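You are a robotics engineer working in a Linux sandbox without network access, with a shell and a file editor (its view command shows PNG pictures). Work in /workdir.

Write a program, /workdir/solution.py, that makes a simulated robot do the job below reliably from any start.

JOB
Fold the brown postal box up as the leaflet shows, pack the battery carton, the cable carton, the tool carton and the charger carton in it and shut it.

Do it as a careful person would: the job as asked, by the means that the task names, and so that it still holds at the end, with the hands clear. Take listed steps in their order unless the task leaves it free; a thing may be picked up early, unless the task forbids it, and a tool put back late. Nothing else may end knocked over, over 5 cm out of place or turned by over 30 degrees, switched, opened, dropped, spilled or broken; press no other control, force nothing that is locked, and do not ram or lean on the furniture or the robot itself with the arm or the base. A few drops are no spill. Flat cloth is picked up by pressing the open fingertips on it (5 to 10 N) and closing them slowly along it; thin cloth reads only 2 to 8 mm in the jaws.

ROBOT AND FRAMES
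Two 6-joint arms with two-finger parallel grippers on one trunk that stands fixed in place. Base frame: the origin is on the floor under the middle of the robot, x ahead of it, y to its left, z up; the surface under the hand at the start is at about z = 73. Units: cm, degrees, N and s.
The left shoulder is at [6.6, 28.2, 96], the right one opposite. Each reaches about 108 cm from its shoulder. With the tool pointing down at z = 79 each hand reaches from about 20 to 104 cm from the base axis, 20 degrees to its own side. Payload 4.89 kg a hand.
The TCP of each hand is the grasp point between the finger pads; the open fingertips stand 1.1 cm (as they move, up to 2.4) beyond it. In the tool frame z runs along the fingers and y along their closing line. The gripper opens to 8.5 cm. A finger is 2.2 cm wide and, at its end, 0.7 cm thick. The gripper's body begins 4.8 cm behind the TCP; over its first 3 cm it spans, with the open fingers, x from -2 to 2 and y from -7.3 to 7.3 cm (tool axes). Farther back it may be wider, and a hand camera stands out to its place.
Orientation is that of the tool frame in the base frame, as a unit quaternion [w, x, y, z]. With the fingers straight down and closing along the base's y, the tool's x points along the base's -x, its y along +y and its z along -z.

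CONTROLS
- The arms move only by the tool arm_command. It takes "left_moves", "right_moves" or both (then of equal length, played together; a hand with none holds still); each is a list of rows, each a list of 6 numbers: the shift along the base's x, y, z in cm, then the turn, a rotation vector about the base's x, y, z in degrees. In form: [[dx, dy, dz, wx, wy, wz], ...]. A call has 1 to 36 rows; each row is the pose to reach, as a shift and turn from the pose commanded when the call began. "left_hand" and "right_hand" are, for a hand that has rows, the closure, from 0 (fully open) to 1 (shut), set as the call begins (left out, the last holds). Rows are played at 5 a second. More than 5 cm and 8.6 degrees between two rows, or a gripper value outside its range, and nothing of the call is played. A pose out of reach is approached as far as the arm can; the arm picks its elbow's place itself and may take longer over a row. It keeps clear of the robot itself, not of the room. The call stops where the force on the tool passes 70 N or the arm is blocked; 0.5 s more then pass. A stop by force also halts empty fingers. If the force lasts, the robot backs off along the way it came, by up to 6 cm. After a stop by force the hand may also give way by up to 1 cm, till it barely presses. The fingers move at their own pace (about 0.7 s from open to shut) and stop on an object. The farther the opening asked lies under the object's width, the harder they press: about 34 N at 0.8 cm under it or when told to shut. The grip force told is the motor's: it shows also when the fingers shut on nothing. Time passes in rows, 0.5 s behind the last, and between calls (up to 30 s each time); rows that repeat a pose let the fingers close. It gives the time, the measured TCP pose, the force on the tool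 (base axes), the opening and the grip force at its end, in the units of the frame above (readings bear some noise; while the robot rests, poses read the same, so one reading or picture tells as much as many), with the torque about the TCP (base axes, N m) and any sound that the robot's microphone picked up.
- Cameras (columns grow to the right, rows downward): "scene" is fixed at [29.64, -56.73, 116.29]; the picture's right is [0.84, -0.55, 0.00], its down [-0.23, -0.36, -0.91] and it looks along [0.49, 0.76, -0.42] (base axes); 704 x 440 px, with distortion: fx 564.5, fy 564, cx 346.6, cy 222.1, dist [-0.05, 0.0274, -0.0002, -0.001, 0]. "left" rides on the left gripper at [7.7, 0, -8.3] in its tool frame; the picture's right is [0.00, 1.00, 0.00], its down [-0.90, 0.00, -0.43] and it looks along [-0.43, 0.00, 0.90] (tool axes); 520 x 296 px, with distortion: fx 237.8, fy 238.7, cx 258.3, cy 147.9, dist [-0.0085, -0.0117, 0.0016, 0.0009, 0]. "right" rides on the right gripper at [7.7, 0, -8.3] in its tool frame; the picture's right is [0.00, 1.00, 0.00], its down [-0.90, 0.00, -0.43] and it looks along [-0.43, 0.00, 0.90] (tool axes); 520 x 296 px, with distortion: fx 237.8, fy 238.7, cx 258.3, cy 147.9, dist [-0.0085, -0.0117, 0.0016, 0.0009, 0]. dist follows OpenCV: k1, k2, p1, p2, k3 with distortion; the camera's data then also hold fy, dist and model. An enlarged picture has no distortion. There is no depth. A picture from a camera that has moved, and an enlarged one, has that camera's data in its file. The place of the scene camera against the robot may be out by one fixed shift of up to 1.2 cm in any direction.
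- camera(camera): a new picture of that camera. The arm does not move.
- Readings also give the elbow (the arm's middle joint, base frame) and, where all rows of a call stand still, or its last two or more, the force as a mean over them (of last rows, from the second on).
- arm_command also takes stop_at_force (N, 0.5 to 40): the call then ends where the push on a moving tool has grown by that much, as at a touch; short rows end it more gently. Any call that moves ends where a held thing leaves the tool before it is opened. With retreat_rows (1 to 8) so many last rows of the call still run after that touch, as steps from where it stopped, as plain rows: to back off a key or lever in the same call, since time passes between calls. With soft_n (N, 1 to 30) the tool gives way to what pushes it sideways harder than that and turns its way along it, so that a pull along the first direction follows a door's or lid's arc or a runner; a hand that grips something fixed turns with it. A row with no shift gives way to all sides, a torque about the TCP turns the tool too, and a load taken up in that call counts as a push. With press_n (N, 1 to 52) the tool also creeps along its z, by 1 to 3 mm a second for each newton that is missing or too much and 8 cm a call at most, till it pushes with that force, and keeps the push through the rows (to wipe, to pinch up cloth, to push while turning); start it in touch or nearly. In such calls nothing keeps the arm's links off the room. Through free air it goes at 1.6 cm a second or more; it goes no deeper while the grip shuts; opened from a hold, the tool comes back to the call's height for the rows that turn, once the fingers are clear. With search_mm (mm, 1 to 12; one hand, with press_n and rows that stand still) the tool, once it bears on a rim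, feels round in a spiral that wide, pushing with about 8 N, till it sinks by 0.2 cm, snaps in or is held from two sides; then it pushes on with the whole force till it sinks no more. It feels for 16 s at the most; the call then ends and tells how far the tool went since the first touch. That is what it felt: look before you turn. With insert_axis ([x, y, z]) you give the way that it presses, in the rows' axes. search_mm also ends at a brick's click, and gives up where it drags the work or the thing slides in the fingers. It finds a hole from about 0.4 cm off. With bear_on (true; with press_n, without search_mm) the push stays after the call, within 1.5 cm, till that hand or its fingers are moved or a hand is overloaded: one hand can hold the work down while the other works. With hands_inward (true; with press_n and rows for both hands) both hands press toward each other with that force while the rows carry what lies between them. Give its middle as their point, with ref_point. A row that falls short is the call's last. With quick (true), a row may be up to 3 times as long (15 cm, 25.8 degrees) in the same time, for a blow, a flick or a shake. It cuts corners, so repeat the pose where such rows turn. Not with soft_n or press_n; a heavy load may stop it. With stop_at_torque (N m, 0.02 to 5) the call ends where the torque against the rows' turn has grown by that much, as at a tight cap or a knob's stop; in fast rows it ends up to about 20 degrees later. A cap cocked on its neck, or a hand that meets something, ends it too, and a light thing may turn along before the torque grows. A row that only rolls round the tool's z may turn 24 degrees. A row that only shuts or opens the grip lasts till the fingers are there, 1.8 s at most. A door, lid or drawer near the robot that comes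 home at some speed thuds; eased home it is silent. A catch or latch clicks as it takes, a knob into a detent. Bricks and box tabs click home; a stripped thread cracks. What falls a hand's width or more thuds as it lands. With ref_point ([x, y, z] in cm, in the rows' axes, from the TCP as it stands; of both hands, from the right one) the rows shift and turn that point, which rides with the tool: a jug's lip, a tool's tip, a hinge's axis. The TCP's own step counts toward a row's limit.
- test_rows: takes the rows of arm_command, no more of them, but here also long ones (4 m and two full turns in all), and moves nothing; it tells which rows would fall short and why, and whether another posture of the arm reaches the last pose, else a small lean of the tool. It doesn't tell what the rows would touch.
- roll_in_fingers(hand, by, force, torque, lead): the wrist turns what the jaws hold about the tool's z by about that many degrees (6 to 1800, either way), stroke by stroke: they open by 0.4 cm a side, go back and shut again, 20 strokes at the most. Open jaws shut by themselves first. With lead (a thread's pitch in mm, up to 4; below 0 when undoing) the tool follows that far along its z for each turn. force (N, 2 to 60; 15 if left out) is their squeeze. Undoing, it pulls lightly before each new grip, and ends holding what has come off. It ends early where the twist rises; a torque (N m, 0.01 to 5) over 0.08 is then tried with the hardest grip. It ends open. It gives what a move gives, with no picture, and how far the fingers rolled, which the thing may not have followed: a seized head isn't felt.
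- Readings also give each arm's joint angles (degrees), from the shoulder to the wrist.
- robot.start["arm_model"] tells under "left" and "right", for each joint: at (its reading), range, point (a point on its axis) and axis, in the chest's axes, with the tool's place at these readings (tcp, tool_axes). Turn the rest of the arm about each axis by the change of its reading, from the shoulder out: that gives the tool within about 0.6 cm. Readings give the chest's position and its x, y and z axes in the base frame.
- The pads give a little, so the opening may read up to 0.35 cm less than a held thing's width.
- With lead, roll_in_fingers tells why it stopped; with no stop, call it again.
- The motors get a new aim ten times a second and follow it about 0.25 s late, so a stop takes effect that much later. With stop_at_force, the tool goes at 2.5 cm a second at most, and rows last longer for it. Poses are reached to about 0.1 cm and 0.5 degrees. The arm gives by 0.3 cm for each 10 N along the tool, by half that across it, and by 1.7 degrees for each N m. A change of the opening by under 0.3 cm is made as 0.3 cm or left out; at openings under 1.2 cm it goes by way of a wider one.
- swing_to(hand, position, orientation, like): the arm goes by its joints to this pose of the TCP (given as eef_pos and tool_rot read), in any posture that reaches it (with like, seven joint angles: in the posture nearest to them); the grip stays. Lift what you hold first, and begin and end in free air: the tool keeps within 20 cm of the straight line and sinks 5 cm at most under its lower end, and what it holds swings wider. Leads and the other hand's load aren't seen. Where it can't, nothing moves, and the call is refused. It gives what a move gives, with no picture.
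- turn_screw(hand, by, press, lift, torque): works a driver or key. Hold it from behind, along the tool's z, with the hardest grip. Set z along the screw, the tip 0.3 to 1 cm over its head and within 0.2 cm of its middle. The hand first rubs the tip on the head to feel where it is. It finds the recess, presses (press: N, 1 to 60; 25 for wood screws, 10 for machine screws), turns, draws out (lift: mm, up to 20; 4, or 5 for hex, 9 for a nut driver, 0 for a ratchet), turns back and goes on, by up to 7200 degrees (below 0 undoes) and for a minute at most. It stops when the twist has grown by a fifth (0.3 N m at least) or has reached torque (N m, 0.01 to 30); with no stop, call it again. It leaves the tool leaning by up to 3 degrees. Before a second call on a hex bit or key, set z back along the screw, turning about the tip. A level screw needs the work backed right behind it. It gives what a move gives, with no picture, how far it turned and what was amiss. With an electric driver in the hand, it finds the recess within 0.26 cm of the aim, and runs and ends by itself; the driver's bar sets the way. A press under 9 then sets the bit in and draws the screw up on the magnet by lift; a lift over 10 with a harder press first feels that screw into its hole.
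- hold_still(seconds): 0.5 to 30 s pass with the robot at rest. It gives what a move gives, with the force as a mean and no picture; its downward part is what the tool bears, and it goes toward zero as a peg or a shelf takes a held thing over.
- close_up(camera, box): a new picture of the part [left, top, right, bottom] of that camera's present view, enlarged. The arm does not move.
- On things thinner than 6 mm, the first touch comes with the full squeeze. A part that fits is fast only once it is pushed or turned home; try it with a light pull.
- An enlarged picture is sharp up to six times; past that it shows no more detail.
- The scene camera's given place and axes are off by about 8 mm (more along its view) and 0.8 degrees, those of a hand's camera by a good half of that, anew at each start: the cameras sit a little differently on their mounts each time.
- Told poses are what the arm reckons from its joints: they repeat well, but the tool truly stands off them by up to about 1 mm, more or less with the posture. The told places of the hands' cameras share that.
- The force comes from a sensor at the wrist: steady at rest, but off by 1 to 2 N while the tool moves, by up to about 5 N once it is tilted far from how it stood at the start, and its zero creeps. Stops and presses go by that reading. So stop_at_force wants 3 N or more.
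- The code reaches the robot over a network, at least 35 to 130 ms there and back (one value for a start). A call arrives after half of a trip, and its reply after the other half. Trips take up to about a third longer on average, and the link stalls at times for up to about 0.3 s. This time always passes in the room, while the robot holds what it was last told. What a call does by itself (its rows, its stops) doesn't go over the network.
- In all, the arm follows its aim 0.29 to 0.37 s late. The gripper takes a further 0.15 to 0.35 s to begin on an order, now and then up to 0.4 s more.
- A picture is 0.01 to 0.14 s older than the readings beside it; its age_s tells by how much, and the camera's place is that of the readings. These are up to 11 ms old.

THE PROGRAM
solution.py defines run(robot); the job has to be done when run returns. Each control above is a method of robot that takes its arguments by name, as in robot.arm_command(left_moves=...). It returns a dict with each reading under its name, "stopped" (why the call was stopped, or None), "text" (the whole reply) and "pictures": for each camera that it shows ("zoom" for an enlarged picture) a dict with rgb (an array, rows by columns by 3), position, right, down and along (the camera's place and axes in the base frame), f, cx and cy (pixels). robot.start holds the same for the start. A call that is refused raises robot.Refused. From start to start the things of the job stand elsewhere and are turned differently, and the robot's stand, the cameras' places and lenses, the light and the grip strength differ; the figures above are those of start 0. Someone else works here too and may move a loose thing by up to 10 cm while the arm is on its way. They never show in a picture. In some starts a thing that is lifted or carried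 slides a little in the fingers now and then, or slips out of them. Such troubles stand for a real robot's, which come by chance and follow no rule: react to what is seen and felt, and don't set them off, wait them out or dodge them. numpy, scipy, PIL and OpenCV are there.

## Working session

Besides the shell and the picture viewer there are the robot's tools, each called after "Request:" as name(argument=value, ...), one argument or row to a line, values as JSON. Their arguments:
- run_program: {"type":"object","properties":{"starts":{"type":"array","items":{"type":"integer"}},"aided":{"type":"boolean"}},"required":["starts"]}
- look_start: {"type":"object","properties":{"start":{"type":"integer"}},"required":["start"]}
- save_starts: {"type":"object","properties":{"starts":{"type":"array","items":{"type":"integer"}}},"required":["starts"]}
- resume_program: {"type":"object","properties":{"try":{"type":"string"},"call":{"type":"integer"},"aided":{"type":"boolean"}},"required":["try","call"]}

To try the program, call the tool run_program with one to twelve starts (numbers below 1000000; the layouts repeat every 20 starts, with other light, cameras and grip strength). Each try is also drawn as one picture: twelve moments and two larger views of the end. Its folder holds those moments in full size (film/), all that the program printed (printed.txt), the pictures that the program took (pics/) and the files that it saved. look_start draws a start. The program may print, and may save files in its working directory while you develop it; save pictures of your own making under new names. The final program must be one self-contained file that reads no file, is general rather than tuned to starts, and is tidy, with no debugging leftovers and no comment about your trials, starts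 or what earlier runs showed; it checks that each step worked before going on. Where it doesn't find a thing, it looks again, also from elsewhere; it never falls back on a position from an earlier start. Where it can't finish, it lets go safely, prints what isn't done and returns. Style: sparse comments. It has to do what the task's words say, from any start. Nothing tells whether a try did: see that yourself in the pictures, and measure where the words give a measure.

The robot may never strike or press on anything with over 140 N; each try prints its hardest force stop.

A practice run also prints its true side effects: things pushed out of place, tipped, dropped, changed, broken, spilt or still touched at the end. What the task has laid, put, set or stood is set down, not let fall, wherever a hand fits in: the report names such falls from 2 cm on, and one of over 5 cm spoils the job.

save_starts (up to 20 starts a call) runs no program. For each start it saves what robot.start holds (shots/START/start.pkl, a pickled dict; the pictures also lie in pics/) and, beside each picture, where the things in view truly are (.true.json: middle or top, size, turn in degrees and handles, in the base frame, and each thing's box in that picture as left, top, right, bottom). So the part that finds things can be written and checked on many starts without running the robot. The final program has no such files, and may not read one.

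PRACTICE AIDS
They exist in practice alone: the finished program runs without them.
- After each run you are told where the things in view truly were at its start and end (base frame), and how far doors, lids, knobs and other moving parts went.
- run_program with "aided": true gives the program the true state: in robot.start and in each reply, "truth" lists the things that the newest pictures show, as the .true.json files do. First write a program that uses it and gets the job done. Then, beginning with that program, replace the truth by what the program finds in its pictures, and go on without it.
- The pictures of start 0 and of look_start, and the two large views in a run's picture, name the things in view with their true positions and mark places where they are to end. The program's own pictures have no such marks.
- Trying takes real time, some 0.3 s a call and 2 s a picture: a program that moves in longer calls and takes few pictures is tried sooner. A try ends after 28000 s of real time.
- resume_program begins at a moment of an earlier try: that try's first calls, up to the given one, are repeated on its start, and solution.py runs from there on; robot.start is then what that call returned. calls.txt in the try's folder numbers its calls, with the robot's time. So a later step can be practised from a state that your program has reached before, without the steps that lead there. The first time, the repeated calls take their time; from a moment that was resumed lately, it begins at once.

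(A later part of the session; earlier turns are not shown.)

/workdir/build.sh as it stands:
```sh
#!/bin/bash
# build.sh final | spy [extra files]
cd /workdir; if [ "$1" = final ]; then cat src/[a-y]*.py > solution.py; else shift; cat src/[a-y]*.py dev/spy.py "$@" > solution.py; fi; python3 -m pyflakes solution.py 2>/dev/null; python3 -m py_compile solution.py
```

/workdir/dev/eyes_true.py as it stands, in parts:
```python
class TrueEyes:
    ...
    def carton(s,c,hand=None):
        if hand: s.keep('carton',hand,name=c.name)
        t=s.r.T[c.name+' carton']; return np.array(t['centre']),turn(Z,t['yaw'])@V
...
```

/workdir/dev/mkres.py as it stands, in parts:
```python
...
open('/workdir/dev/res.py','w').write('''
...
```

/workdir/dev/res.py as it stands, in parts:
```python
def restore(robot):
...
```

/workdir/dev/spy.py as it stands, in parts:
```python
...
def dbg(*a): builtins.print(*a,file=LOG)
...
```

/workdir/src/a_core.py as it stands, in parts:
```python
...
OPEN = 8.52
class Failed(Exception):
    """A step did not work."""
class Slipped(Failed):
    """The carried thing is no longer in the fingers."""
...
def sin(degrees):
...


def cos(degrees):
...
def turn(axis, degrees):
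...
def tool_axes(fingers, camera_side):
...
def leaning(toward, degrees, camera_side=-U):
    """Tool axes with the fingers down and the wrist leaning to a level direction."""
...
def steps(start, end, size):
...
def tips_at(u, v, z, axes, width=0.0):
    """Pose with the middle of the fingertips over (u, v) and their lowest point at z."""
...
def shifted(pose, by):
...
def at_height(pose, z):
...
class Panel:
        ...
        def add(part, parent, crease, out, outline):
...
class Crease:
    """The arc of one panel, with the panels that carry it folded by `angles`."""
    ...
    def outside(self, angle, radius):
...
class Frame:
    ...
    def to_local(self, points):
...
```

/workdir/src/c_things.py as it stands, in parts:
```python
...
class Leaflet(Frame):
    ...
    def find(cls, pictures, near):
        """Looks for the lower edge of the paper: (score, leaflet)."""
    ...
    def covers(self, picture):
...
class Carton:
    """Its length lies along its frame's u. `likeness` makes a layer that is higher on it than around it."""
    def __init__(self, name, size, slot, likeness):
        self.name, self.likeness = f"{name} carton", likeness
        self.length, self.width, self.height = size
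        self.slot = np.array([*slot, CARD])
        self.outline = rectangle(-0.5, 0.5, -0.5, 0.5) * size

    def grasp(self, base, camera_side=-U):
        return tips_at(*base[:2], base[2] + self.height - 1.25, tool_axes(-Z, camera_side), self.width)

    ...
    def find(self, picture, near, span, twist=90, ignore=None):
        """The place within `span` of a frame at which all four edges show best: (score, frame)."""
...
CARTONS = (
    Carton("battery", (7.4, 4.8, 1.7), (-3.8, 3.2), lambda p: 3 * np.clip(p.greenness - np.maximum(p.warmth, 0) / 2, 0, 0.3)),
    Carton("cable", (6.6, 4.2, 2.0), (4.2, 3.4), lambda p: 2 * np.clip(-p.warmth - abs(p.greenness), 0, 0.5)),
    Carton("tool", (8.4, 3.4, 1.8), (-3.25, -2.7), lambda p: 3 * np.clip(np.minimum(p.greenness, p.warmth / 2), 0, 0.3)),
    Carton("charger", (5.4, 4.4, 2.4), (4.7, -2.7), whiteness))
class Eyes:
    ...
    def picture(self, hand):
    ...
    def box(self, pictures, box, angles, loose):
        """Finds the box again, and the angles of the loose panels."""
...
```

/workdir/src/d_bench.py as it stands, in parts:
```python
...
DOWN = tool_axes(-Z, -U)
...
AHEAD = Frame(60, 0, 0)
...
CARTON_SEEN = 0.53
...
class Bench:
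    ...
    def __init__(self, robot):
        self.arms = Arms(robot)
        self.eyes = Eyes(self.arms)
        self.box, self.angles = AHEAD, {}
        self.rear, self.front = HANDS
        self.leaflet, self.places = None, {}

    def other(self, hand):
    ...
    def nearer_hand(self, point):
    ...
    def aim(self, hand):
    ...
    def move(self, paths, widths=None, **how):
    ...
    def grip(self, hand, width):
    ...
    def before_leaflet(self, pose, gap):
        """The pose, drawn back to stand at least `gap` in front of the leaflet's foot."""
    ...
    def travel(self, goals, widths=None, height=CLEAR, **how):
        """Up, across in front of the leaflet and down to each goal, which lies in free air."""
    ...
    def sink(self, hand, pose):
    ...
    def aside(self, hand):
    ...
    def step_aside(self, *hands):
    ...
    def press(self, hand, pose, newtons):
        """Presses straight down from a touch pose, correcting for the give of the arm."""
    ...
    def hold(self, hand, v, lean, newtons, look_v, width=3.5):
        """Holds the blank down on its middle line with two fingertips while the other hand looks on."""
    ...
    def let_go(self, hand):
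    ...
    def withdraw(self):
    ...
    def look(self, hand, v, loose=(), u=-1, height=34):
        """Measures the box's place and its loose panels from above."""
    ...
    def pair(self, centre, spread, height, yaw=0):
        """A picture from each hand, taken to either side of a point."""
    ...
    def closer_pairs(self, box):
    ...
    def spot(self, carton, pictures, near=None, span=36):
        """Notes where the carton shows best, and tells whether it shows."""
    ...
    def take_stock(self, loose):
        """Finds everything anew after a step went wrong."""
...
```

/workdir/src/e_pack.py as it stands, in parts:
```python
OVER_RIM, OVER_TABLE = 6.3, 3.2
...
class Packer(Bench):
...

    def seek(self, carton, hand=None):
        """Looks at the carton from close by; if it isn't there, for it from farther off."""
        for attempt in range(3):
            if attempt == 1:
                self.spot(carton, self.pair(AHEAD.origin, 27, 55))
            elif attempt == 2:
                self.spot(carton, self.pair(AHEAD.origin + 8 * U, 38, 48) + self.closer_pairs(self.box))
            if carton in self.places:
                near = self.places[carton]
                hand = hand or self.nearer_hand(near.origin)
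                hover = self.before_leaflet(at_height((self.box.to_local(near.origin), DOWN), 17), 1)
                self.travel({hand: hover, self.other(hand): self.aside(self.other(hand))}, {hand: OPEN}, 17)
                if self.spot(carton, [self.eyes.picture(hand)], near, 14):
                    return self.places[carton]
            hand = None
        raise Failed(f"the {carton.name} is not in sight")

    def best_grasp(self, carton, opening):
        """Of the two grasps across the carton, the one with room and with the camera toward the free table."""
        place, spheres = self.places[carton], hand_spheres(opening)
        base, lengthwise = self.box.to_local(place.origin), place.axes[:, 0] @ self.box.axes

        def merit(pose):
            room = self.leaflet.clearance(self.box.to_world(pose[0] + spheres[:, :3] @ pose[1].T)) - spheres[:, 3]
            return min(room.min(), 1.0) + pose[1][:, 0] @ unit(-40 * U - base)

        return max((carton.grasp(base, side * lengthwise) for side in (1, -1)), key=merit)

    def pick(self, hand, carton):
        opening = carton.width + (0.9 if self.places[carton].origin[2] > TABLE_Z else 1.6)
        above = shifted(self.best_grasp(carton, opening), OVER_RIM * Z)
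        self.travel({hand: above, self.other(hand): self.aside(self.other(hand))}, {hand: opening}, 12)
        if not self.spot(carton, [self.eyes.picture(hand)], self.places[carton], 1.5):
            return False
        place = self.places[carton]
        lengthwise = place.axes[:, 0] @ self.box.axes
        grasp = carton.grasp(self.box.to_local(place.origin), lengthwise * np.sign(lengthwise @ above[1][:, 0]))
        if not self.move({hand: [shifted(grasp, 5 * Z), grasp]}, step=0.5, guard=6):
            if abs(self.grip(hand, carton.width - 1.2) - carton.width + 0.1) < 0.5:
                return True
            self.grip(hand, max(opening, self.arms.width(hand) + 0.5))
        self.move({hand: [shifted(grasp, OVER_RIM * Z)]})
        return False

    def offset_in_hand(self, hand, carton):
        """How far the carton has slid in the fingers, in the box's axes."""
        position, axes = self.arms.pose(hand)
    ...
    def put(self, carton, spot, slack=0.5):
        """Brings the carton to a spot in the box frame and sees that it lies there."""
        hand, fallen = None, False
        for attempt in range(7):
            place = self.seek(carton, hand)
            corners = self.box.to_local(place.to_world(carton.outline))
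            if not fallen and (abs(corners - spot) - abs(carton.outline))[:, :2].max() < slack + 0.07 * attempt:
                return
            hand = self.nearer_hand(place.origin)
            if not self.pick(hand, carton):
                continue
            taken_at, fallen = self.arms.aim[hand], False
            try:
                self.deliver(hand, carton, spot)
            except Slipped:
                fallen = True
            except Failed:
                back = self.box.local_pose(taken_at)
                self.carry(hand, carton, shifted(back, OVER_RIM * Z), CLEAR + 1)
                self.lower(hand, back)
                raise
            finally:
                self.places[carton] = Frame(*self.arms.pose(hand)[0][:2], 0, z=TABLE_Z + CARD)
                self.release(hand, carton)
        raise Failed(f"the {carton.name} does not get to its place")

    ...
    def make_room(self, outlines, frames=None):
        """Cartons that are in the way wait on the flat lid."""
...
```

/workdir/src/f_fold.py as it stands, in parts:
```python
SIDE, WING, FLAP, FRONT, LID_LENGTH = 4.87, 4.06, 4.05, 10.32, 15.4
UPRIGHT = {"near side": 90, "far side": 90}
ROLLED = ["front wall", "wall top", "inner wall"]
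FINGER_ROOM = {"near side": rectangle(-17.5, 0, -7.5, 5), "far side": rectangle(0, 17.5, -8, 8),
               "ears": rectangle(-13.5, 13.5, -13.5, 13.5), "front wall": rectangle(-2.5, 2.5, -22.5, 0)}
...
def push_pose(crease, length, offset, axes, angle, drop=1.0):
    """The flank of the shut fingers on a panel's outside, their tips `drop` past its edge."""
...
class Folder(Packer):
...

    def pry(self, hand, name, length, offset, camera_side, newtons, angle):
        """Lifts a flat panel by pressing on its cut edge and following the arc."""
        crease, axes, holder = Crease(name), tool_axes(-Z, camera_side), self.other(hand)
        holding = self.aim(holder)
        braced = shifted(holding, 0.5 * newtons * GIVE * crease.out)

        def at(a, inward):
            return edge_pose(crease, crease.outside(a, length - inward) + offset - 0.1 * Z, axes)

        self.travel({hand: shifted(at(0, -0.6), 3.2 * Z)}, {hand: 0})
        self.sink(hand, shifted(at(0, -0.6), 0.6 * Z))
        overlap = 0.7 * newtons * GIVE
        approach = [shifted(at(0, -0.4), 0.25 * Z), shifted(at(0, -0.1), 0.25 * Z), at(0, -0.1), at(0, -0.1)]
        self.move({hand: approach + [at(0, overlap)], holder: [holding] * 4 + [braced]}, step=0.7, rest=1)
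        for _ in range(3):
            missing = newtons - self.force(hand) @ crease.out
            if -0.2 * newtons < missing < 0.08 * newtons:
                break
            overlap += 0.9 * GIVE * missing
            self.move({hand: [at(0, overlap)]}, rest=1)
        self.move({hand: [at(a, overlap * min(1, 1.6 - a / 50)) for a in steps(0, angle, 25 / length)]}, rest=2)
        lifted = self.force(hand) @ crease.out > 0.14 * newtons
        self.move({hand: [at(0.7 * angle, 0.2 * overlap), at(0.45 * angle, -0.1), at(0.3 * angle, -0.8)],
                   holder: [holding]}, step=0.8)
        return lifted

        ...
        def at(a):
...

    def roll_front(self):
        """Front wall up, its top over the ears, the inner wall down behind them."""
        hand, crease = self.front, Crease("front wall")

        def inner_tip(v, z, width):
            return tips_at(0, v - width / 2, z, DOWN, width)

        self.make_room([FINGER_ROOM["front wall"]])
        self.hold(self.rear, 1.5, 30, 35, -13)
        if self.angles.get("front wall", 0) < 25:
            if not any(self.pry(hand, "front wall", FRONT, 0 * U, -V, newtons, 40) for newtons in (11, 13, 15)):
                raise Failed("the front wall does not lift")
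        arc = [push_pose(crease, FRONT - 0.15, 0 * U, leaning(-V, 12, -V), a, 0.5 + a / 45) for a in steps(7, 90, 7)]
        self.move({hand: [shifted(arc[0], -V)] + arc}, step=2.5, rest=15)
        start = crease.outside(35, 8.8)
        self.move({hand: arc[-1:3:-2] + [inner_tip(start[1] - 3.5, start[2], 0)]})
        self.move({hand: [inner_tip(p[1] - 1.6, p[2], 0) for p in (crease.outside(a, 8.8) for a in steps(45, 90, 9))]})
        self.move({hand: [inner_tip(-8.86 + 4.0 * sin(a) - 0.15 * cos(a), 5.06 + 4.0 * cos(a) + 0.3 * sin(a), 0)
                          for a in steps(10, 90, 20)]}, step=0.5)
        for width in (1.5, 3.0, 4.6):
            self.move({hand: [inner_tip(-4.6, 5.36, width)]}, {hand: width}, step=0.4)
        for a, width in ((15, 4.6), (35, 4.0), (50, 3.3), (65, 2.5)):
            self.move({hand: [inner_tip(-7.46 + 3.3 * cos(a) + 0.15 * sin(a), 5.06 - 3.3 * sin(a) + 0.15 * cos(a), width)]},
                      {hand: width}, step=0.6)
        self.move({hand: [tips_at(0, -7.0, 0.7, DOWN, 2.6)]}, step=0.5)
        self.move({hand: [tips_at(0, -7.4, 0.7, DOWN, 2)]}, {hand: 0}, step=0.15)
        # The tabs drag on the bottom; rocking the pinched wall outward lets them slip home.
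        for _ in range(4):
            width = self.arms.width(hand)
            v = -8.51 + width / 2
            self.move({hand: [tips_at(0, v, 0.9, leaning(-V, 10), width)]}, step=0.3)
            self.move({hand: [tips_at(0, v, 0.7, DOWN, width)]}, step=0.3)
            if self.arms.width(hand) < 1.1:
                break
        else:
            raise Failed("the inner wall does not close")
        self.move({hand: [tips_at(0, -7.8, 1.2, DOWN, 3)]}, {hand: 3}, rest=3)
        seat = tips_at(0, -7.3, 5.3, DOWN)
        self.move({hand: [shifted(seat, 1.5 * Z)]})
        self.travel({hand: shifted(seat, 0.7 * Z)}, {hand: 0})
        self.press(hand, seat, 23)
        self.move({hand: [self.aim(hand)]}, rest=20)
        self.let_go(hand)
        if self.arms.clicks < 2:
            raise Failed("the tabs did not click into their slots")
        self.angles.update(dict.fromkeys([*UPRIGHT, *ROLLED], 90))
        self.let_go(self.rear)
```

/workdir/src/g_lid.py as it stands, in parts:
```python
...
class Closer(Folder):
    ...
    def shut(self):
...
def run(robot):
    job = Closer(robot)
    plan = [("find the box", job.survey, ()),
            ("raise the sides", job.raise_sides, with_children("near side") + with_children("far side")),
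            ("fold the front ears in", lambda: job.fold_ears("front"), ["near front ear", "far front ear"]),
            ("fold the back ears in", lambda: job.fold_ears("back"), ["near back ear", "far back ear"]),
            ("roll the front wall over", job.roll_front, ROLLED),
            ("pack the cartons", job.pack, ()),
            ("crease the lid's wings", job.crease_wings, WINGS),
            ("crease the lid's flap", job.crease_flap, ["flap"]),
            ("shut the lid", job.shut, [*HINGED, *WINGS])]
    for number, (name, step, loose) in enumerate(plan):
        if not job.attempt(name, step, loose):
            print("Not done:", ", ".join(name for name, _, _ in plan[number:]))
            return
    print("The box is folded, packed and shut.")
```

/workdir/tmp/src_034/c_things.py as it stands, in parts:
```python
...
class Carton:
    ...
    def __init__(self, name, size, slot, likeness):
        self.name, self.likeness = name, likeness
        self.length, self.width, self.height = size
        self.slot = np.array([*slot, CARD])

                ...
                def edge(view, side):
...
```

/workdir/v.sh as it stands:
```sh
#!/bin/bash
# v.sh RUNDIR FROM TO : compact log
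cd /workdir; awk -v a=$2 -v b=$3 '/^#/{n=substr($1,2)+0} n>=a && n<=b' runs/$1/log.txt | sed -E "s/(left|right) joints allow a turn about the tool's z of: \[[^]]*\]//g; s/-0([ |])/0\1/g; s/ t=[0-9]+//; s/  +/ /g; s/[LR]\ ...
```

Request:
resume_program(
  try="037_start17",
  call=107,
  aided=true,
)

```text
start 17: the program ran to its end; ended at 318 s after 22 calls; force stops 0; side effects: kit box is still touched; picture: runs/038_start17/film.png
truly, at the start (base frame, cm): brown postal box middle [63.1, -13.4, 73.1], turned -4.0 degrees; battery carton middle [51.3, 31.3, 73.8], turned 71.0 degrees; brown postal box inside top [63.1, -13.2, 73.3], turned -4.0 degrees; cable carton middle [65.5, 30.4, 74.0], turned 18.0 degrees; tool carton middle [65.3, -46.3, 73.9], turned -164.0 degrees; charger carton middle [81.2, -35.0, 74.2], turned 138.0 degrees; brown postal box inner wall middle [61.9, -29.5, 73.1], turned to 0.0 degrees (shut 90.0, open 0.0); brown postal box wall top middle [62.1, -26.7, 73.1], turned to -0.0 degrees (shut 90.0, open 0.0); brown postal box front wall middle [62.3, -24.0, 73.1], turned to -0.0 degrees (shut 90.0, open 0.0); brown postal box right front ear middle [73.4, -24.9, 73.1], turned to -0.0 degrees (shut 90.0, open 0.0); brown postal box left lid wing middle [54.5, 8.4, 73.1], turned to 0.0 degrees (shut 90.0, open 0.0); brown postal box lid flap middle [65.2, 16.9, 73.1], turned to 0.0 degrees (shut 90.0, open 0.0); brown postal box lid middle [64.5, 7.3, 73.1], turned to 0.0 degrees (shut 90.0, open 0.0); brown postal box left front ear middle [51.2, -23.3, 73.1], turned to -0.0 degrees (shut 90.0, open 0.0); new screen middle [62.5, -59.5, 74.0], turned -90.0 degrees; red pressure pad middle [71.5, -59.5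, 74.3], turned -90.0 degrees
truly, at the end (base frame, cm): brown postal box middle [60.0, -13.4, 73.1], turned 3.0 degrees; battery carton middle [51.3, 31.3, 73.8], turned 71.0 degrees; brown postal box inside top [60.0, -13.3, 73.3], turned 3.0 degrees; cable carton middle [65.5, 30.4, 74.0], turned 18.0 degrees; tool carton middle [65.3, -46.3, 73.9], turned -164.0 degrees; charger carton middle [81.2, -35.0, 74.2], turned 138.0 degrees; brown postal box inner wall middle [60.9, -29.4, 74.5], turned to 1.0 degrees (shut 90.0, open 0.0); brown postal box wall top middle [60.8, -26.8, 73.9], turned to 4.4 degrees (shut 90.0, open 0.0); brown postal box left back ear middle [53.2, -6.0, 76.0], turned to 89.6 degrees (shut 90.0, open 0.0); brown postal box back wall middle [59.4, -2.8, 73.1], turned to 0.2 degrees (shut 90.0, open 0.0); brown postal box right back ear middle [66.0, -5.1, 76.1], turned to 86.6 degrees (shut 90.0, open 0.0); brown postal box left side middle [51.0, -14.0, 75.6], turned to 80.9 degrees (shut 90.0, open 0.0); brown postal box right side middle [69.1, -12.9, 75.6], turned to 78.3 degrees (shut 90.0, open 0.0); brown postal box front wall middle [60.6, -24.0, 73.5], turned to 7.4 degrees (shut 90.0, open 0.0); brown postal box left front ear middle [54.3, -21.6, 76.0], turned to 89.4 degrees (shut 90.0, open 0.0); brown postal box right front ear middle [66.7, -20.8, 76.1], turned to 90.5 degrees (shut 90.0, open 0.0)
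truly, parts that move: brown postal box inner wall turns from 90 (shut) to 0 (open) degrees: 0 at the start, -1 to 13.4 on the way, 1 at the end; brown postal box wall top turns from 90 (shut) to 0 (open) degrees: -0 at the start, -0.9 to 17.6 on the way, 4.4 at the end; brown postal box front wall turns from 90 (shut) to 0 (open) degrees: -0 at the start, -0.1 to 24.5 on the way, 7.4 at the end; brown postal box right front ear turns from 90 (shut) to 0 (open) degrees: -0 at the start, -20.2 to 156.8 on the way, 90.5 at the end; brown postal box left lid wing turns from 90 (shut) to 0 (open) degrees: 0 at the start, 0 to 0 on the way, 0 at the end; brown postal box lid flap turns from 90 (shut) to 0 (open) degrees: 0 at the start, 0 to 0 on the way, 0 at the end; brown postal box lid turns from 90 (shut) to 0 (open) degrees: 0 at the start, -0.3 to 0.1 on the way, -0.1 at the end; brown postal box left front ear turns from 90 (shut) to 0 (open) degrees: -0 at the start, -27.9 to 156.1 on the way, 89.4 at the end
```

```bash
cd /workdir && grep -vE "^#" runs/038_start17/log.txt | cut -c1-160; ./v.sh 037_start15 0 330 120 | grep -E "pry:|FIT.*=" | grep -vE "pry: L\(" | cut -c1-100 | head -22
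```

```text
   aim [  0.   -19.27   2.71] pose [ -0.01 -19.67   2.76] [-0.73  0.1  -0.03] [  0.16 -11.86  -0.46] [1.7, 0.6, 0.4]
   aim [ -0.   -19.25   3.12] pose [ -0.02 -19.63   3.17] [-0.73  0.1  -0.03] [ -0.43 -11.63  -0.56] [2.7, 1.8, 1.5]
   aim [ -0.   -19.21   3.53] pose [ -0.02 -19.59   3.59] [-0.73  0.1  -0.03] [  0.08 -11.46  -0.16] [3.5, 3.4, 2.9]
   aim [ -0.   -19.16   3.94] pose [ -0.02 -19.52   3.98] [-0.56  0.1  -0.03] [ -0.06 -10.45   0.44] [4.3, 5.0, 4.5]
   aim [  0.   -19.01   4.75] pose [ -0.02 -19.28   4.85] [-0.64  0.18 -0.03] [ -2.07 -10.63   1.44] [5.5, 8.9, 8.3]
   aim [ -0.   -18.65   5.93] pose [ -0.01 -18.83   6.06] [-0.56  0.1  -0.03] [-0.12 -8.24  0.94] [10.1, 11.8, 10.9]
   aim [ -0.   -17.07   8.81] pose [  0.05 -17.04   8.75] [0.   0.16 0.05] [-0.13 -0.02 -0.56] [0.9, -0.9, -1.0]
False
   aim [ -0.   -19.16   2.71] pose [  0.06 -19.65   2.68] [-0.89  0.11 -0.03] [ -0.69 -15.89  -0.1 ] [1.4, 0.2, 0.1]
   aim [ -0.   -19.14   3.11] pose [  0.08 -19.63   3.08] [-0.89  0.11 -0.03] [ -0.45 -15.1    0.2 ] [1.9, 2.1, 1.8]
   aim [  0.   -19.1    3.52] pose [  0.08 -19.58   3.5 ] [-0.89  0.11 -0.03] [ -0.52 -14.6    0.9 ] [1.9, 4.5, 4.1]
   aim [ -0.   -19.05   3.92] pose [  0.05 -19.48   3.92] [-0.73  0.1  -0.03] [ -0.04 -13.42   0.6 ] [1.9, 7.0, 6.6]
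   aim [  0.   -18.9    4.72] pose [  0.06 -19.27   4.77] [-0.73  0.1  -0.03] [ -0.22 -11.41   1.6 ] [3.8, 10.2, 9.7]
   aim [ -0.   -18.55   5.89] pose [  0.08 -18.85   6.  ] [-0.48  0.18 -0.03] [ 0.54 -8.75  1.7 ] [8.7, 12.8, 12.1]
   aim [ -0.   -17.     8.75] pose [  0.07 -17.14   8.8 ] [-0.24  0.09 -0.03] [ 0.71 -4.25  1.  ] [24.5, 17.6, 13.4]
True
#25 raise_side.raise_panel.pry: Ls=52 L(6 -3 42|4.0) R(-12 2 7|0.0)
#26 raise_side.raise_panel.pry: Ls=23 L(-3 0 46|3.9) R(-1 1 0|0.0)
 FIT look.box.fit 0.93 [51.3 -10.6 -8.2] err [0.02 0.15] ns=88 nfe=-13 nbe=-12
#53 raise_side.raise_panel.pry: Rs=2 L(-7 -2 47|3.9) R(14 3 0|0.0)
#55 raise_side.raise_panel.pry: Rs=18 L(-6 -2 47|3.9) R(0 0 0|0.0)
 FIT look.box.fit 0.96 [50.2 -12.2 2.6] err [0.03 0.05] fs=16 ffe=4 fbe=2
#61 raise_side.raise_panel.pry: Rs=19 L(-8 -2 47|3.9) R(7 2 2|0.0)
#62 raise_side.raise_panel.pry: Rs=23 L(-8 -2 48|3.9) R(17 2 6|0.0)
#63 raise_side.raise_panel.pry: Rs=24 L(-8 -2 48|3.9) R(20 2 7|0.0)
#64 raise_side.raise_panel.pry: Rs=57 L(-7 -1 48|3.9) R(3 0 -2|0.0)
#65 raise_side.raise_panel.pry: Rs=27 L(-2 -1 46|3.9) R(0 0 0|0.0)
 FIT look.box.fit 0.96 [50.2 -12.1 2.4] err [-0. 0.06] fs=87 ffe=-9 fbe=-10
 FIT look.box.fit 0.96 [50.2 -12.1 2.4] err [0.06 0.1 ] ns=84 fs=81 nfe=90 ffe=90
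 FIT look.box.fit 0.97 [50.2 -12.2 2.4] err [0.07 0.04] ns=82 fs=80 nbe=91 fbe=90
#120 roll_front.pry: F=29 T=12 I=11 L(-2 6 37|3.9) R(0 -2 0|0.0)
#121 roll_front.pry: F=10 T=1 I=1 L(-1 0 37|3.9) R(0 1 0|0.0)
#234 crease_wings.raise_panel.pry: Lw=52 L(-9 1 6|0.0) R(5 4 40|4.1)
#235 crease_wings.raise_panel.pry: Lw=24 L(0 0 1|0.0) R(-3 2 43|4.0)
 FIT look.box.fit 0.96 [50.2 -12.2 2.2] err [0.1 0.04] nw=52
#242 crease_wings.raise_panel.pry: Rw=2 L(12 -1 1|0.0) R(-8 0 45|4.0)
#243 crease_wings.raise_panel.pry: Rw=3 L(20 0 0|0.0) R(-7 0 46|4.0)
#244 crease_wings.raise_panel.pry: Rw=51 L(8 1 2|0.0) R(-7 0 45|4.0)
```

```bash
cd /workdir && python3 - <<'E'
def sub(f,a,b,n=1):
    s=open(f).read(); assert s.count(a)>=1,(f,a); open(f,'w').write(s.replace(a,b))
f='src/f_fold.py'
sub(f,'''camera_side, newtons, angle):
        """Lifts a flat panel by pressing on its cut edge and following the arc."""''','''camera_side, newtons, angle, curl=0.0):
        """Lifts a flat panel by pressing on its cut edge and following the arc, which narrows by `curl`."""''')
sub(f,'''[at(a, overlap * min(1, 1.6 - a / 50)) for a in steps(0, angle, 25 / length)]}, rest=2)''','''[at(a, overlap * min(1, 1.6 - a / 50) + curl * a / angle) for a in steps(0, angle, 5)]}, rest=2)''')
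s=open(f).read(); i=s.index('    def roll_front(self):')
s=s[:i]+'''    def roll_front(self):
        """Front wall up, its top over the ears, the inner wall down behind them."""
        hand, crease = self.front, Crease("front wall")

        def inner_tip(v, z, width):
            return tips_at(0, v - width / 2, z, DOWN, width)

        if self.angles.get("front wall", 0) < 25:
            if not any(self.pry(hand, "front wall", FRONT, 0 * U, -V, newtons, 42, 0.35) for newtons in (11, 12, 13, 14)):
                raise Failed("the front wall does not lift")
        arc = [push_pose(crease, FRONT - 0.15, 0 * U, leaning(-V, 12, -V), a, 0.5 + a / 45) for a in steps(7, 90, 7)]
        self.move({hand: [shifted(arc[0], -V)] + arc}, {hand: 0}, step=2.5, rest=15)
        start = crease.outside(35, 8.8)
        self.move({hand: arc[-1:3:-2] + [inner_tip(start[1] - 3.5, start[2], 0)]})
        self.move({hand: [inner_tip(p[1] - 1.6, p[2], 0) for p in (crease.outside(a, 8.8) for a in steps(45, 90, 9))]})
        self.move({hand: [inner_tip(-8.86 + 4.0 * sin(a) - 0.15 * cos(a), 5.06 + 4.0 * cos(a) + 0.3 * sin(a), 0)
                          for a in steps(10, 90, 20)]}, step=0.5)
        for width in (1.5, 3.0, 4.6):
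            self.move({hand: [inner_tip(-4.6, 5.36, width)]}, {hand: width}, step=0.4)
        for a, width in ((15, 4.6), (35, 4.0), (50, 3.3), (65, 2.5)):
            self.move({hand: [inner_tip(-7.46 + 3.3 * cos(a) + 0.15 * sin(a), 5.06 - 3.3 * sin(a) + 0.15 * cos(a), width)]},
                      {hand: width}, step=0.6)
        self.angles.update(dict.fromkeys([*UPRIGHT, *ROLLED], 90))

    def pinch_front(self, rocks):
        """Pinches the double wall shut. The tabs drag on the bottom; rocking it lets them slip to their slots."""
        hand = self.front
        if self.aim(hand)[0][2] > 7:
            self.travel({hand: tips_at(0, -7.5, 6, DOWN, 3.2)}, {hand: 3.2})
            self.sink(hand, tips_at(0, -7.3, 3.5, DOWN, 3.2))
        self.move({hand: [tips_at(0, -7.0, 0.7, DOWN, 2.6)]}, step=0.5)
        self.move({hand: [tips_at(0, -7.4, 0.7, DOWN, 2)]}, {hand: 0}, step=0.15)
        for done in range(1, 6):
            width = self.arms.width(hand)
            v = -8.51 + width / 2
            self.move({hand: [tips_at(0, v, 0.9, leaning(-V, 10), width)]}, step=0.3)
            self.move({hand: [tips_at(0, v, 0.7, DOWN, width)]}, step=0.3)
            if done >= rocks and self.arms.width(hand) < 1.1:
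                self.move({hand: [tips_at(0, -7.8, 1.2, DOWN, 3)]}, {hand: 3}, rest=3)
                return
        raise Failed("the inner wall does not close")

    def close_front(self):
        hand, seat = self.front, tips_at(0, -7.3, 5.3, DOWN)
        rolled = self.angles.get("front wall", 0) > 80
        if not rolled:
            self.make_room([FINGER_ROOM["front wall"]])
        self.hold(self.rear, 1.5, 30, 35, -13)
        if not rolled:
            self.roll_front()
        for rocks in (1, 2, 2):
            self.pinch_front(rocks)
            self.move({hand: [shifted(seat, 1.5 * Z)]})
            self.travel({hand: shifted(seat, 0.7 * Z)}, {hand: 0})
            self.press(hand, seat, 23)
            self.move({hand: [self.aim(hand)]}, rest=20)
            self.let_go(hand)
            if self.arms.clicks >= 2:
                return self.let_go(self.rear)
        raise Failed("the tabs do not click into their slots")
'''
open(f,'w').write(s)
sub('src/g_lid.py','job.roll_front, ROLLED)','job.close_front, ["front wall"])')
E
cat > dev/t20.py <<'E'
def main(robot):
    J=restore(robot); H=J.hold; J.hold=lambda *a:None; J.arms.clicks=-100
    try: J.close_front()
    except Failed as e: dbg('PRINT',e)
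    J.withdraw(); J.take_stock(["front wall"]); J.hold=H; J.arms.clicks=2; J.close_front()
    J.step_aside(J.rear); J.look(J.front,3)
E
./build.sh spy dev/res.py dev/t20.py
```

```text
(no output)
```

Request:
resume_program(
  try="037_start17",
  call=107,
  aided=true,
)

```text
start 17: the program ran to its end; ended at 481 s after 101 calls; force stops 0; side effects: none; picture: runs/039_start17/film.png
truly, at the start (base frame, cm): brown postal box middle [63.1, -13.4, 73.1], turned -4.0 degrees; battery carton middle [51.3, 31.3, 73.8], turned 71.0 degrees; brown postal box inside top [63.1, -13.2, 73.3], turned -4.0 degrees; cable carton middle [65.5, 30.4, 74.0], turned 18.0 degrees; tool carton middle [65.3, -46.3, 73.9], turned -164.0 degrees; charger carton middle [81.2, -35.0, 74.2], turned 138.0 degrees; brown postal box inner wall middle [61.9, -29.5, 73.1], turned to 0.0 degrees (shut 90.0, open 0.0); brown postal box wall top middle [62.1, -26.7, 73.1], turned to -0.0 degrees (shut 90.0, open 0.0); brown postal box front wall middle [62.3, -24.0, 73.1], turned to -0.0 degrees (shut 90.0, open 0.0); brown postal box right front ear middle [73.4, -24.9, 73.1], turned to -0.0 degrees (shut 90.0, open 0.0); brown postal box left lid wing middle [54.5, 8.4, 73.1], turned to 0.0 degrees (shut 90.0, open 0.0); brown postal box lid flap middle [65.2, 16.9, 73.1], turned to 0.0 degrees (shut 90.0, open 0.0); brown postal box lid middle [64.5, 7.3, 73.1], turned to 0.0 degrees (shut 90.0, open 0.0); brown postal box left front ear middle [51.2, -23.3, 73.1], turned to -0.0 degrees (shut 90.0, open 0.0); new screen middle [62.5, -59.5, 74.0], turned -90.0 degrees; red pressure pad middle [71.5, -59.5, 74.3], turned -90.0 degrees
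truly, at the end (base frame, cm): brown postal box middle [60.0, -13.6, 73.1], turned 3.0 degrees; battery carton middle [51.3, 31.3, 73.8], turned 71.0 degrees; brown postal box inside top [60.0, -13.4, 73.3], turned 3.0 degrees; cable carton middle [65.5, 30.4, 74.0], turned 18.0 degrees; tool carton middle [65.3, -46.3, 73.9], turned -164.0 degrees; charger carton middle [81.2, -35.0, 74.2], turned 138.0 degrees; brown postal box right back ear middle [65.6, -5.3, 75.6], turned to 86.5 degrees (shut 90.0, open 0.0); brown postal box right side middle [68.7, -13.2, 75.6], turned to 89.6 degrees (shut 90.0, open 0.0); brown postal box wall top middle [60.4, -21.4, 78.0], turned to 93.2 degrees (shut 90.0, open 0.0); brown postal box left back ear middle [53.7, -6.0, 75.6], turned to 89.4 degrees (shut 90.0, open 0.0); brown postal box inner wall middle [60.3, -21.0, 75.6], turned to 85.9 degrees (shut 90.0, open 0.0); brown postal box front wall middle [60.4, -21.7, 75.6], turned to 89.4 degrees (shut 90.0, open 0.0); brown postal box left side middle [51.3, -14.0, 75.6], turned to 89.6 degrees (shut 90.0, open 0.0); brown postal box lid flap middle [58.6, 16.8, 73.2], turned to 0.0 degrees (shut 90.0, open 0.0); brown postal box back wall middle [59.5, -3.0, 73.2], turned to 0.2 degrees (shut 90.0, open 0.0); postal box leaflet middle [88.1, -2.5, 86.3], turned -86.0 degrees
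truly, parts that move: brown postal box inner wall turns from 90 (shut) to 0 (open) degrees: 0 at the start, 0 to 110.1 on the way, 85.9 at the end; brown postal box wall top turns from 90 (shut) to 0 (open) degrees: -0 at the start, -0 to 97.3 on the way, 93.2 at the end; brown postal box front wall turns from 90 (shut) to 0 (open) degrees: -0 at the start, -0 to 92.1 on the way, 89.4 at the end; brown postal box right front ear turns from 90 (shut) to 0 (open) degrees: -0 at the start, -0 to 109.6 on the way, 89.6 at the end; brown postal box left lid wing turns from 90 (shut) to 0 (open) degrees: 0 at the start, 0 to 0 on the way, -0 at the end; brown postal box lid flap turns from 90 (shut) to 0 (open) degrees: 0 at the start, 0 to 0 on the way, 0 at the end; brown postal box lid turns from 90 (shut) to 0 (open) degrees: 0 at the start, -0.1 to 0 on the way, -0 at the end; brown postal box left front ear turns from 90 (shut) to 0 (open) degrees: -0 at the start, -0 to 109.4 on the way, 89.6 at the end
```

```bash
cd /workdir && ./v.sh 039_start17 0 300 125 | grep -E "=|PRINT|CRASH|stopped|Error" | sed 's/close_front.//' | head -40; grep FIT runs/039_start17/log.txt | tail -2
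```

```text
#108 roll_front.pry.travel: Ls=81 Rs=78 LFe=90 RFe=91 LBe=90 RBe=87 T=1 brow[60.0 -13.4 73.1 3] batt[51.3 31.3 73.8 71] cabl[
#109 roll_front.pry.sink: RFe=90 L(2 1 32|3.7) R(0 0 0|0.0)
#111 roll_front.pry: F=22 T=25 I=14 L(0 7 33|3.7) R(1 -4 1|0.0)
#112 roll_front.pry: F=6 T=9 I=1 L(2 1 33|3.7) R(0 0 0|0.0)
#113 roll_front: F=83 T=16 I=5 L(2 1 32|3.7) R(-1 -2 2|0.0)
#114 roll_front: F=44 T=10 I=1 L(2 1 33|3.7) R(-1 0 0|0.0)
#115 roll_front: F=81 T=13 I=4 L(1 2 33|3.7) R(0 -1 0|0.0)
#116 roll_front: Ls=84 Rs=83 LFe=109 RFe=109 F=92 T=65 I=15 L(1 2 33|3.7) R(-1 -1 9|0.0)
#117 roll_front: Rs=84 RFe=110 T=67 L(1 2 33|3.7) R(1 0 7|1.6)
#118 roll_front: T=68 I=14 L(1 2 33|3.7) R(0 0 5|3.1)
#119 roll_front: RFe=109 T=69 L(1 2 33|3.7) R(0 0 6|4.6)
#120 roll_front: Ls=89 Rs=89 LFe=108 RFe=108 F=91 T=79 I=16 L(1 2 33|3.7) R(0 1 7|4.8)
#121 roll_front: Ls=92 Rs=92 LFe=102 RFe=102 F=90 T=82 I=29 L(1 2 32|3.7) R(-2 1 15|4.1)
#122 roll_front: Ls=90 Rs=90 LFe=92 RFe=93 T=91 I=41 L(2 1 4|3.4) R(0 0 2|3.3) stopped in row 2 (right hand): the
#123 roll_front: LFe=91 RFe=92 T=93 L(-1 3 36|3.7) R(1 -1 4|3.2)
#124 roll_front: LFe=90 RFe=91 T=96 I=52 L(-1 3 36|3.7) R(0 -1 4|2.6)
#125 pinch_front: T=97 I=59 L(-2 3 36|3.7) R(0 -5 6|2.6)
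#126 pinch_front: RFe=90 F=89 T=93 I=68 L(-1 3 36|3.7) R(2 0 4|2.4)
#127 pinch_front: Rs=89 T=82 I=85 L(-2 3 36|3.7) R(2 -5 -3|1.9)
#128 pinch_front: Ls=89 F=90 T=79 I=87 L(-1 2 36|3.7) R(-2 -9 8|1.9)
#129 pinch_front: Ls=88 Rs=88 F=89 T=73 I=99 L(-2 4 37|3.7) R(1 -3 0|1.5)
#130 pinch_front: F=90 T=72 I=100 L(-2 2 36|3.7) R(0 -6 6|1.5)
#131 pinch_front: F=89 T=69 I=104 L(-2 4 36|3.8) R(3 1 -3|1.4)
#132 pinch_front: F=90 T=70 I=109 L(-1 2 36|3.7) R(0 -8 5|1.1)
#133 pinch_front: T=69 L(-2 3 36|3.7) R(0 0 0|3.0)
#136 press: T=70 L(-1 2 36|3.7) R(3 2 17|0.0)
#143 pinch_front: I=108 L(-2 2 36|3.7) R(0 0 0|3.2)
#144 pinch_front: I=110 L(-1 4 38|3.7) R(1 -16 1|0.9)
#145 pinch_front: F=89 T=68 I=106 L(-1 2 38|3.7) R(1 10 -6|1.5)
#146 pinch_front: Ls=89 Rs=89 F=90 T=75 L(0 1 37|3.7) R(-2 1 1|0.9)
#147 pinch_front: T=73 L(-1 1 38|3.7) R(2 11 -8|1.4)
#148 pinch_front: T=77 I=103 L(0 0 37|3.7) R(-2 -2 2|0.9)
#149 pinch_front: I=102 L(-2 2 37|3.7) R(-1 0 0|3.0)
#152 press: T=81 I=98 L(0 0 36|3.7) R(2 3 14|0.0) heard: click, click
#153 press: F=89 T=85 I=94 L(0 -1 36|3.7) R(0 5 16|0.0)
#154 press: F=90 T=90 I=89 L(0 -1 36|3.7) R(1 0 21|0.0)
#155  T=91 I=88 L(0 -1 36|3.7) R(1 0 21|0.0)
#156 let_go: F=89 L(-1 0 37|3.7) R(0 0 0|0.8)
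#160 pinch_front: F=90 T=90 I=90 L(-1 5 38|3.7) R(1 -15 0|0.9)
#161 pinch_front: F=89 T=89 I=91 L(-1 2 38|3.7) R(2 12 -5|1.4)
  FIT look.box.fit 0.94 [60.0 -13.4 3.0] err [0.03 0.22] 
  FIT look.box.fit 0.94 [60.0 -13.4 2.8] err [0.04 0.18] 
```

```bash
cd /workdir && sed -i 's/newtons, 42, 0.35)/newtons, 42, 0.25)/' src/f_fold.py && python3 dev/mkres.py 039_start17 999 && tail -2 runs/039_start17/calls.txt && cat > dev/t21.py <<'E'
def main(robot):
    J=restore(robot); C=J.carry
    DROPS={'batt':[(-4.5,8.6),(-3.8,5)],'cabl':[(5,7.3)],'tool':[(0,-10.5),(-2,-8.6),(-2,-7.8)],'char':[(6,-11),(6,-8.8),(5,-7)]}
    def carry(hand,carton,goal,height):
        d=DROPS[carton.name[:4]]
        if d and abs(goal[0][:2]).max()<6:
            u,v=d.pop(0); C(hand,carton,(np.array([u,v,goal[0][2]]),goal[1]),height); J.grip(hand,carton.width+1)
            T=SPY.T[carton.name]; J.move({hand:[at_height(J.aim(hand),16)]}); J.eyes.picture(hand); T=SPY.T[carton.name]
            dbg('DROP',carton.name,u,v,J.box.to_local(T['centre']),T['yaw'],T.get('tilt'))
            raise Slipped('test')
        C(hand,carton,goal,height)
    J.carry=carry
    for c in CARTONS:
        try: J.put(c,c.slot); dbg('DROP ok',c.name)
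        except Failed as e: dbg('DROP failed',e); J.withdraw(); J.take_stock(())
E
./build.sh spy dev/res.py dev/t21.py
```

```text
resume at call 208 look.view.picture
207 480.8 s arm_command
208 480.9 s camera
```

Request:
resume_program(
  try="039_start17",
  call=208,
  aided=true,
)

```text
start 17: the program ran to its end; ended at 815 s after 194 calls; force stops 0; side effects: kit tools was dropped, not set down; picture: runs/040_start17/film.png
truly, at the start (base frame, cm): brown postal box middle [63.1, -13.4, 73.1], turned -4.0 degrees; battery carton middle [51.3, 31.3, 73.8], turned 71.0 degrees; brown postal box inside top [63.1, -13.2, 73.3], turned -4.0 degrees; cable carton middle [65.5, 30.4, 74.0], turned 18.0 degrees; tool carton middle [65.3, -46.3, 73.9], turned -164.0 degrees; charger carton middle [81.2, -35.0, 74.2], turned 138.0 degrees; brown postal box inner wall middle [61.9, -29.5, 73.1], turned to 0.0 degrees (shut 90.0, open 0.0); brown postal box wall top middle [62.1, -26.7, 73.1], turned to -0.0 degrees (shut 90.0, open 0.0); brown postal box front wall middle [62.3, -24.0, 73.1], turned to -0.0 degrees (shut 90.0, open 0.0); brown postal box right front ear middle [73.4, -24.9, 73.1], turned to -0.0 degrees (shut 90.0, open 0.0); brown postal box left lid wing middle [54.5, 8.4, 73.1], turned to 0.0 degrees (shut 90.0, open 0.0); brown postal box lid flap middle [65.2, 16.9, 73.1], turned to 0.0 degrees (shut 90.0, open 0.0); brown postal box lid middle [64.5, 7.3, 73.1], turned to 0.0 degrees (shut 90.0, open 0.0); brown postal box left front ear middle [51.2, -23.3, 73.1], turned to -0.0 degrees (shut 90.0, open 0.0); new screen middle [62.5, -59.5, 74.0], turned -90.0 degrees; red pressure pad middle [71.5, -59.5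, 74.3], turned -90.0 degrees
truly, at the end (base frame, cm): brown postal box middle [60.0, -13.6, 73.1], turned 3.0 degrees; battery carton middle [54.9, -3.3, 75.7], turned 94.0 degrees; brown postal box inside top [60.0, -13.5, 73.3], turned 3.0 degrees; cable carton middle [64.6, -7.3, 75.4], turned -91.0 degrees; tool carton middle [60.6, -23.8, 73.9], turned -88.0 degrees; charger carton middle [64.8, -16.0, 74.5], turned -87.0 degrees; brown postal box wall top middle [60.4, -21.5, 78.0], turned to 93.2 degrees (shut 90.0, open 0.0); brown postal box right side middle [68.7, -13.2, 75.6], turned to 89.6 degrees (shut 90.0, open 0.0); brown postal box inner wall middle [60.4, -21.1, 75.6], turned to 86.0 degrees (shut 90.0, open 0.0); brown postal box front wall middle [60.4, -21.8, 75.6], turned to 89.4 degrees (shut 90.0, open 0.0); brown postal box right back ear middle [65.6, -5.2, 75.6], turned to 83.4 degrees (shut 90.0, open 0.0); brown postal box left side middle [51.4, -14.0, 75.6], turned to 89.7 degrees (shut 90.0, open 0.0); brown postal box left back ear middle [53.8, -6.1, 75.6], turned to 89.6 degrees (shut 90.0, open 0.0); brown postal box back wall middle [59.5, -3.0, 73.1], turned to 0.0 degrees (shut 90.0, open 0.0); brown postal box lid flap middle [58.6, 16.7, 73.2], turned to 0.0 degrees (shut 90.0, open 0.0); postal box leaflet middle [88.1, -2.5, 86.3], turned -86.0 degrees
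truly, parts that move: brown postal box inner wall turns from 90 (shut) to 0 (open) degrees: 0 at the start, 0 to 110.1 on the way, 86 at the end; brown postal box wall top turns from 90 (shut) to 0 (open) degrees: -0 at the start, -0 to 97.3 on the way, 93.2 at the end; brown postal box front wall turns from 90 (shut) to 0 (open) degrees: -0 at the start, -0 to 92.1 on the way, 89.4 at the end; brown postal box right front ear turns from 90 (shut) to 0 (open) degrees: -0 at the start, -0 to 109.6 on the way, 89.6 at the end; brown postal box left lid wing turns from 90 (shut) to 0 (open) degrees: 0 at the start, 0 to 0 on the way, 0 at the end; brown postal box lid flap turns from 90 (shut) to 0 (open) degrees: 0 at the start, 0 to 0 on the way, 0 at the end; brown postal box lid turns from 90 (shut) to 0 (open) degrees: 0 at the start, -0.2 to 0 on the way, 0 at the end; brown postal box left front ear turns from 90 (shut) to 0 (open) degrees: -0 at the start, -0 to 109.4 on the way, 89.6 at the end
```

```bash
cd /workdir && grep -E "DROP|CRASH|Error" runs/040_start17/log.txt | cut -c1-130
```

```text
DROP battery carton -4.5 8.6 [-4.6  10.34  2.7 ] 74.0 90
DROP failed the battery carton is not in sight
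DROP cable carton 5 7.3 [4.88 5.86 2.4 ] -82.0 90
DROP failed the cable carton is not in sight
DROP tool carton 0 -10.5 [  0.21 -10.42   0.9 ] -88.0 0
DROP failed the tool carton does not get to its place
DROP charger carton 6 -11 [  7.06 -11.07   2.1 ] 97.0 21
DROP charger carton 6 -8.8 [  7.78 -14.91   1.2 ] -38.0 180
DROP ok charger carton
```

```bash
cd /workdir && python3 - <<'E'
def sub(f,a,b,n=1):
    s=open(f).read(); assert s.count(a)>=1,(f,a); open(f,'w').write(s.replace(a,b))
f='src/c_things.py'
sub(f,'''        self.name, self.likeness = f"{name} carton", likeness
''','''        self.name, self.likeness = name, likeness
''')
for n in ('battery','cable','tool','charger'): sub(f,f'Carton("{n}",',f'Carton("{n} carton",')
sub(f,', lambda p: ',',\n           lambda p: ')
sub(f,'''    def grasp(self, base''','''    def on_edge(self):
        """The carton as it is when it stands on one of its narrow faces."""
        return [Carton(self.name, (length, self.height, height), self.slot[:2], self.likeness)
                for length, height in ((self.length, self.width), (self.width, self.length))]

    def grasp(self, base''')
f='src/e_pack.py'
s=open(f).read(); i=s.index('    def seek('); j=s.index('    def best_grasp')
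s=s[:i]+'''    def drag(self, hand, carton, place):
        """A fingertip on its top draws a carton off the nearest wall, or tips it flat if it stands on edge."""
        base = self.box.to_local(place.origin)
        across = U if abs(base[0]) > abs(base[1]) else V
        way = across * np.sign(base @ across) * np.sign(abs(base @ across) - 8.2)
        top, moves = base + carton.height * Z, [0 * way, 3.5 * way]
        if carton.height > carton.width:
            thin = place.axes[:, 1] @ self.box.axes
            way = thin * np.sign(thin @ way)
            top += (carton.width / 2 + 0.2) * way
            lever = carton.height * Z - 0.5 * way
            moves = [turn(np.cross(Z, way), a) @ lever - lever for a in steps(0, 50, 10)]
        flank = np.cross(way, Z)
        touch = tips_at(*top, tool_axes(-Z, flank * np.sign(flank @ (0.2 * V - U))))
        self.travel({hand: shifted(touch, 3 * Z)}, {hand: 0})
        if self.move({hand: [shifted(touch, -0.6 * Z)]}, step=0.25, guard=4):
            self.move({hand: [shifted(self.aim(hand), move - 0.1 * Z) for move in moves]}, step=0.5, guard=12)
        self.move({hand: [at_height(self.aim(hand), 12)]})

    def look_down(self, hand, carton):
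        """Looks for the carton round its last place, and tips it flat if it has fallen on edge."""
        near = self.places[carton]
        hover = self.before_leaflet(at_height((self.box.to_local(near.origin), DOWN), 17), 1)
        for _ in range(3):
            self.travel({hand: hover, self.other(hand): self.aside(self.other(hand))}, {hand: OPEN}, 17)
            picture = self.eyes.picture(hand)
            if self.spot(carton, [picture], near, 14):
                return True
            score, place, standing = max(((*shape.find(picture, near, 8, ignore=self.leaflet.covers(picture)), shape)
                                          for shape in carton.on_edge()), key=lambda found: found[0])
            if carton not in self.fallen or score < CARTON_SEEN:
                break
            self.drag(hand, standing, place)
        return False

    def seek(self, carton, hand=None):
        """Looks at the carton from close by; if it isn't there, for it from farther off."""
        for attempt in range(3):
            if attempt == 1:
                self.spot(carton, self.pair(AHEAD.origin, 27, 55))
            elif attempt == 2:
                self.spot(carton, self.pair(AHEAD.origin + 8 * U, 38, 48) + self.closer_pairs(self.box))
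            if carton in self.places and self.look_down(hand or self.nearer_hand(self.places[carton].origin), carton):
                return self.places[carton]
            hand = None
        raise Failed(f"the {carton.name} is not in sight")

'''+s[j:]
open(f,'w').write(s)
sub(f,'''        if not self.move({hand: [shifted(grasp, 5 * Z), grasp]}, step=0.5, guard=6):
''','''        blocked = self.move({hand: [shifted(grasp, 5 * Z), grasp]}, step=0.5, guard=6)
        if not blocked:
''')
sub(f,'''        self.move({hand: [shifted(grasp, OVER_RIM * Z)]})
        return False
''','''        self.move({hand: [shifted(grasp, OVER_RIM * Z)]})
        if blocked and self.spot(carton, [self.eyes.picture(hand)], place, 1):
            self.drag(hand, carton, place)
        return False
''')
sub(f,'hand, fallen = None, False','hand = None')
sub(f,'''            if not fallen and (abs(corners - spot) - abs(carton.outline))[:, :2].max() < slack + 0.07 * attempt:
                return
''','''            off = (abs(corners - spot) - abs(carton.outline))[:, :2].max()
            if carton not in self.fallen and off < slack + 0.07 * attempt:
                return
            if attempt > 4 and abs(corners).max() < 8.5:
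                return
''')
sub(f,'''            taken_at, fallen = self.arms.aim[hand], False
''','''            taken_at = self.arms.aim[hand]
            self.fallen.discard(carton)
''')
sub(f,'fallen = True','self.fallen.add(carton)')
sub(f,'for attempt in range(7)','for attempt in range(8)')
sub('src/d_bench.py','self.leaflet, self.places = None, {}','self.leaflet, self.places, self.fallen = None, {}, set()')
E
./build.sh spy dev/res.py dev/t21.py
```

```text
(no output)
```

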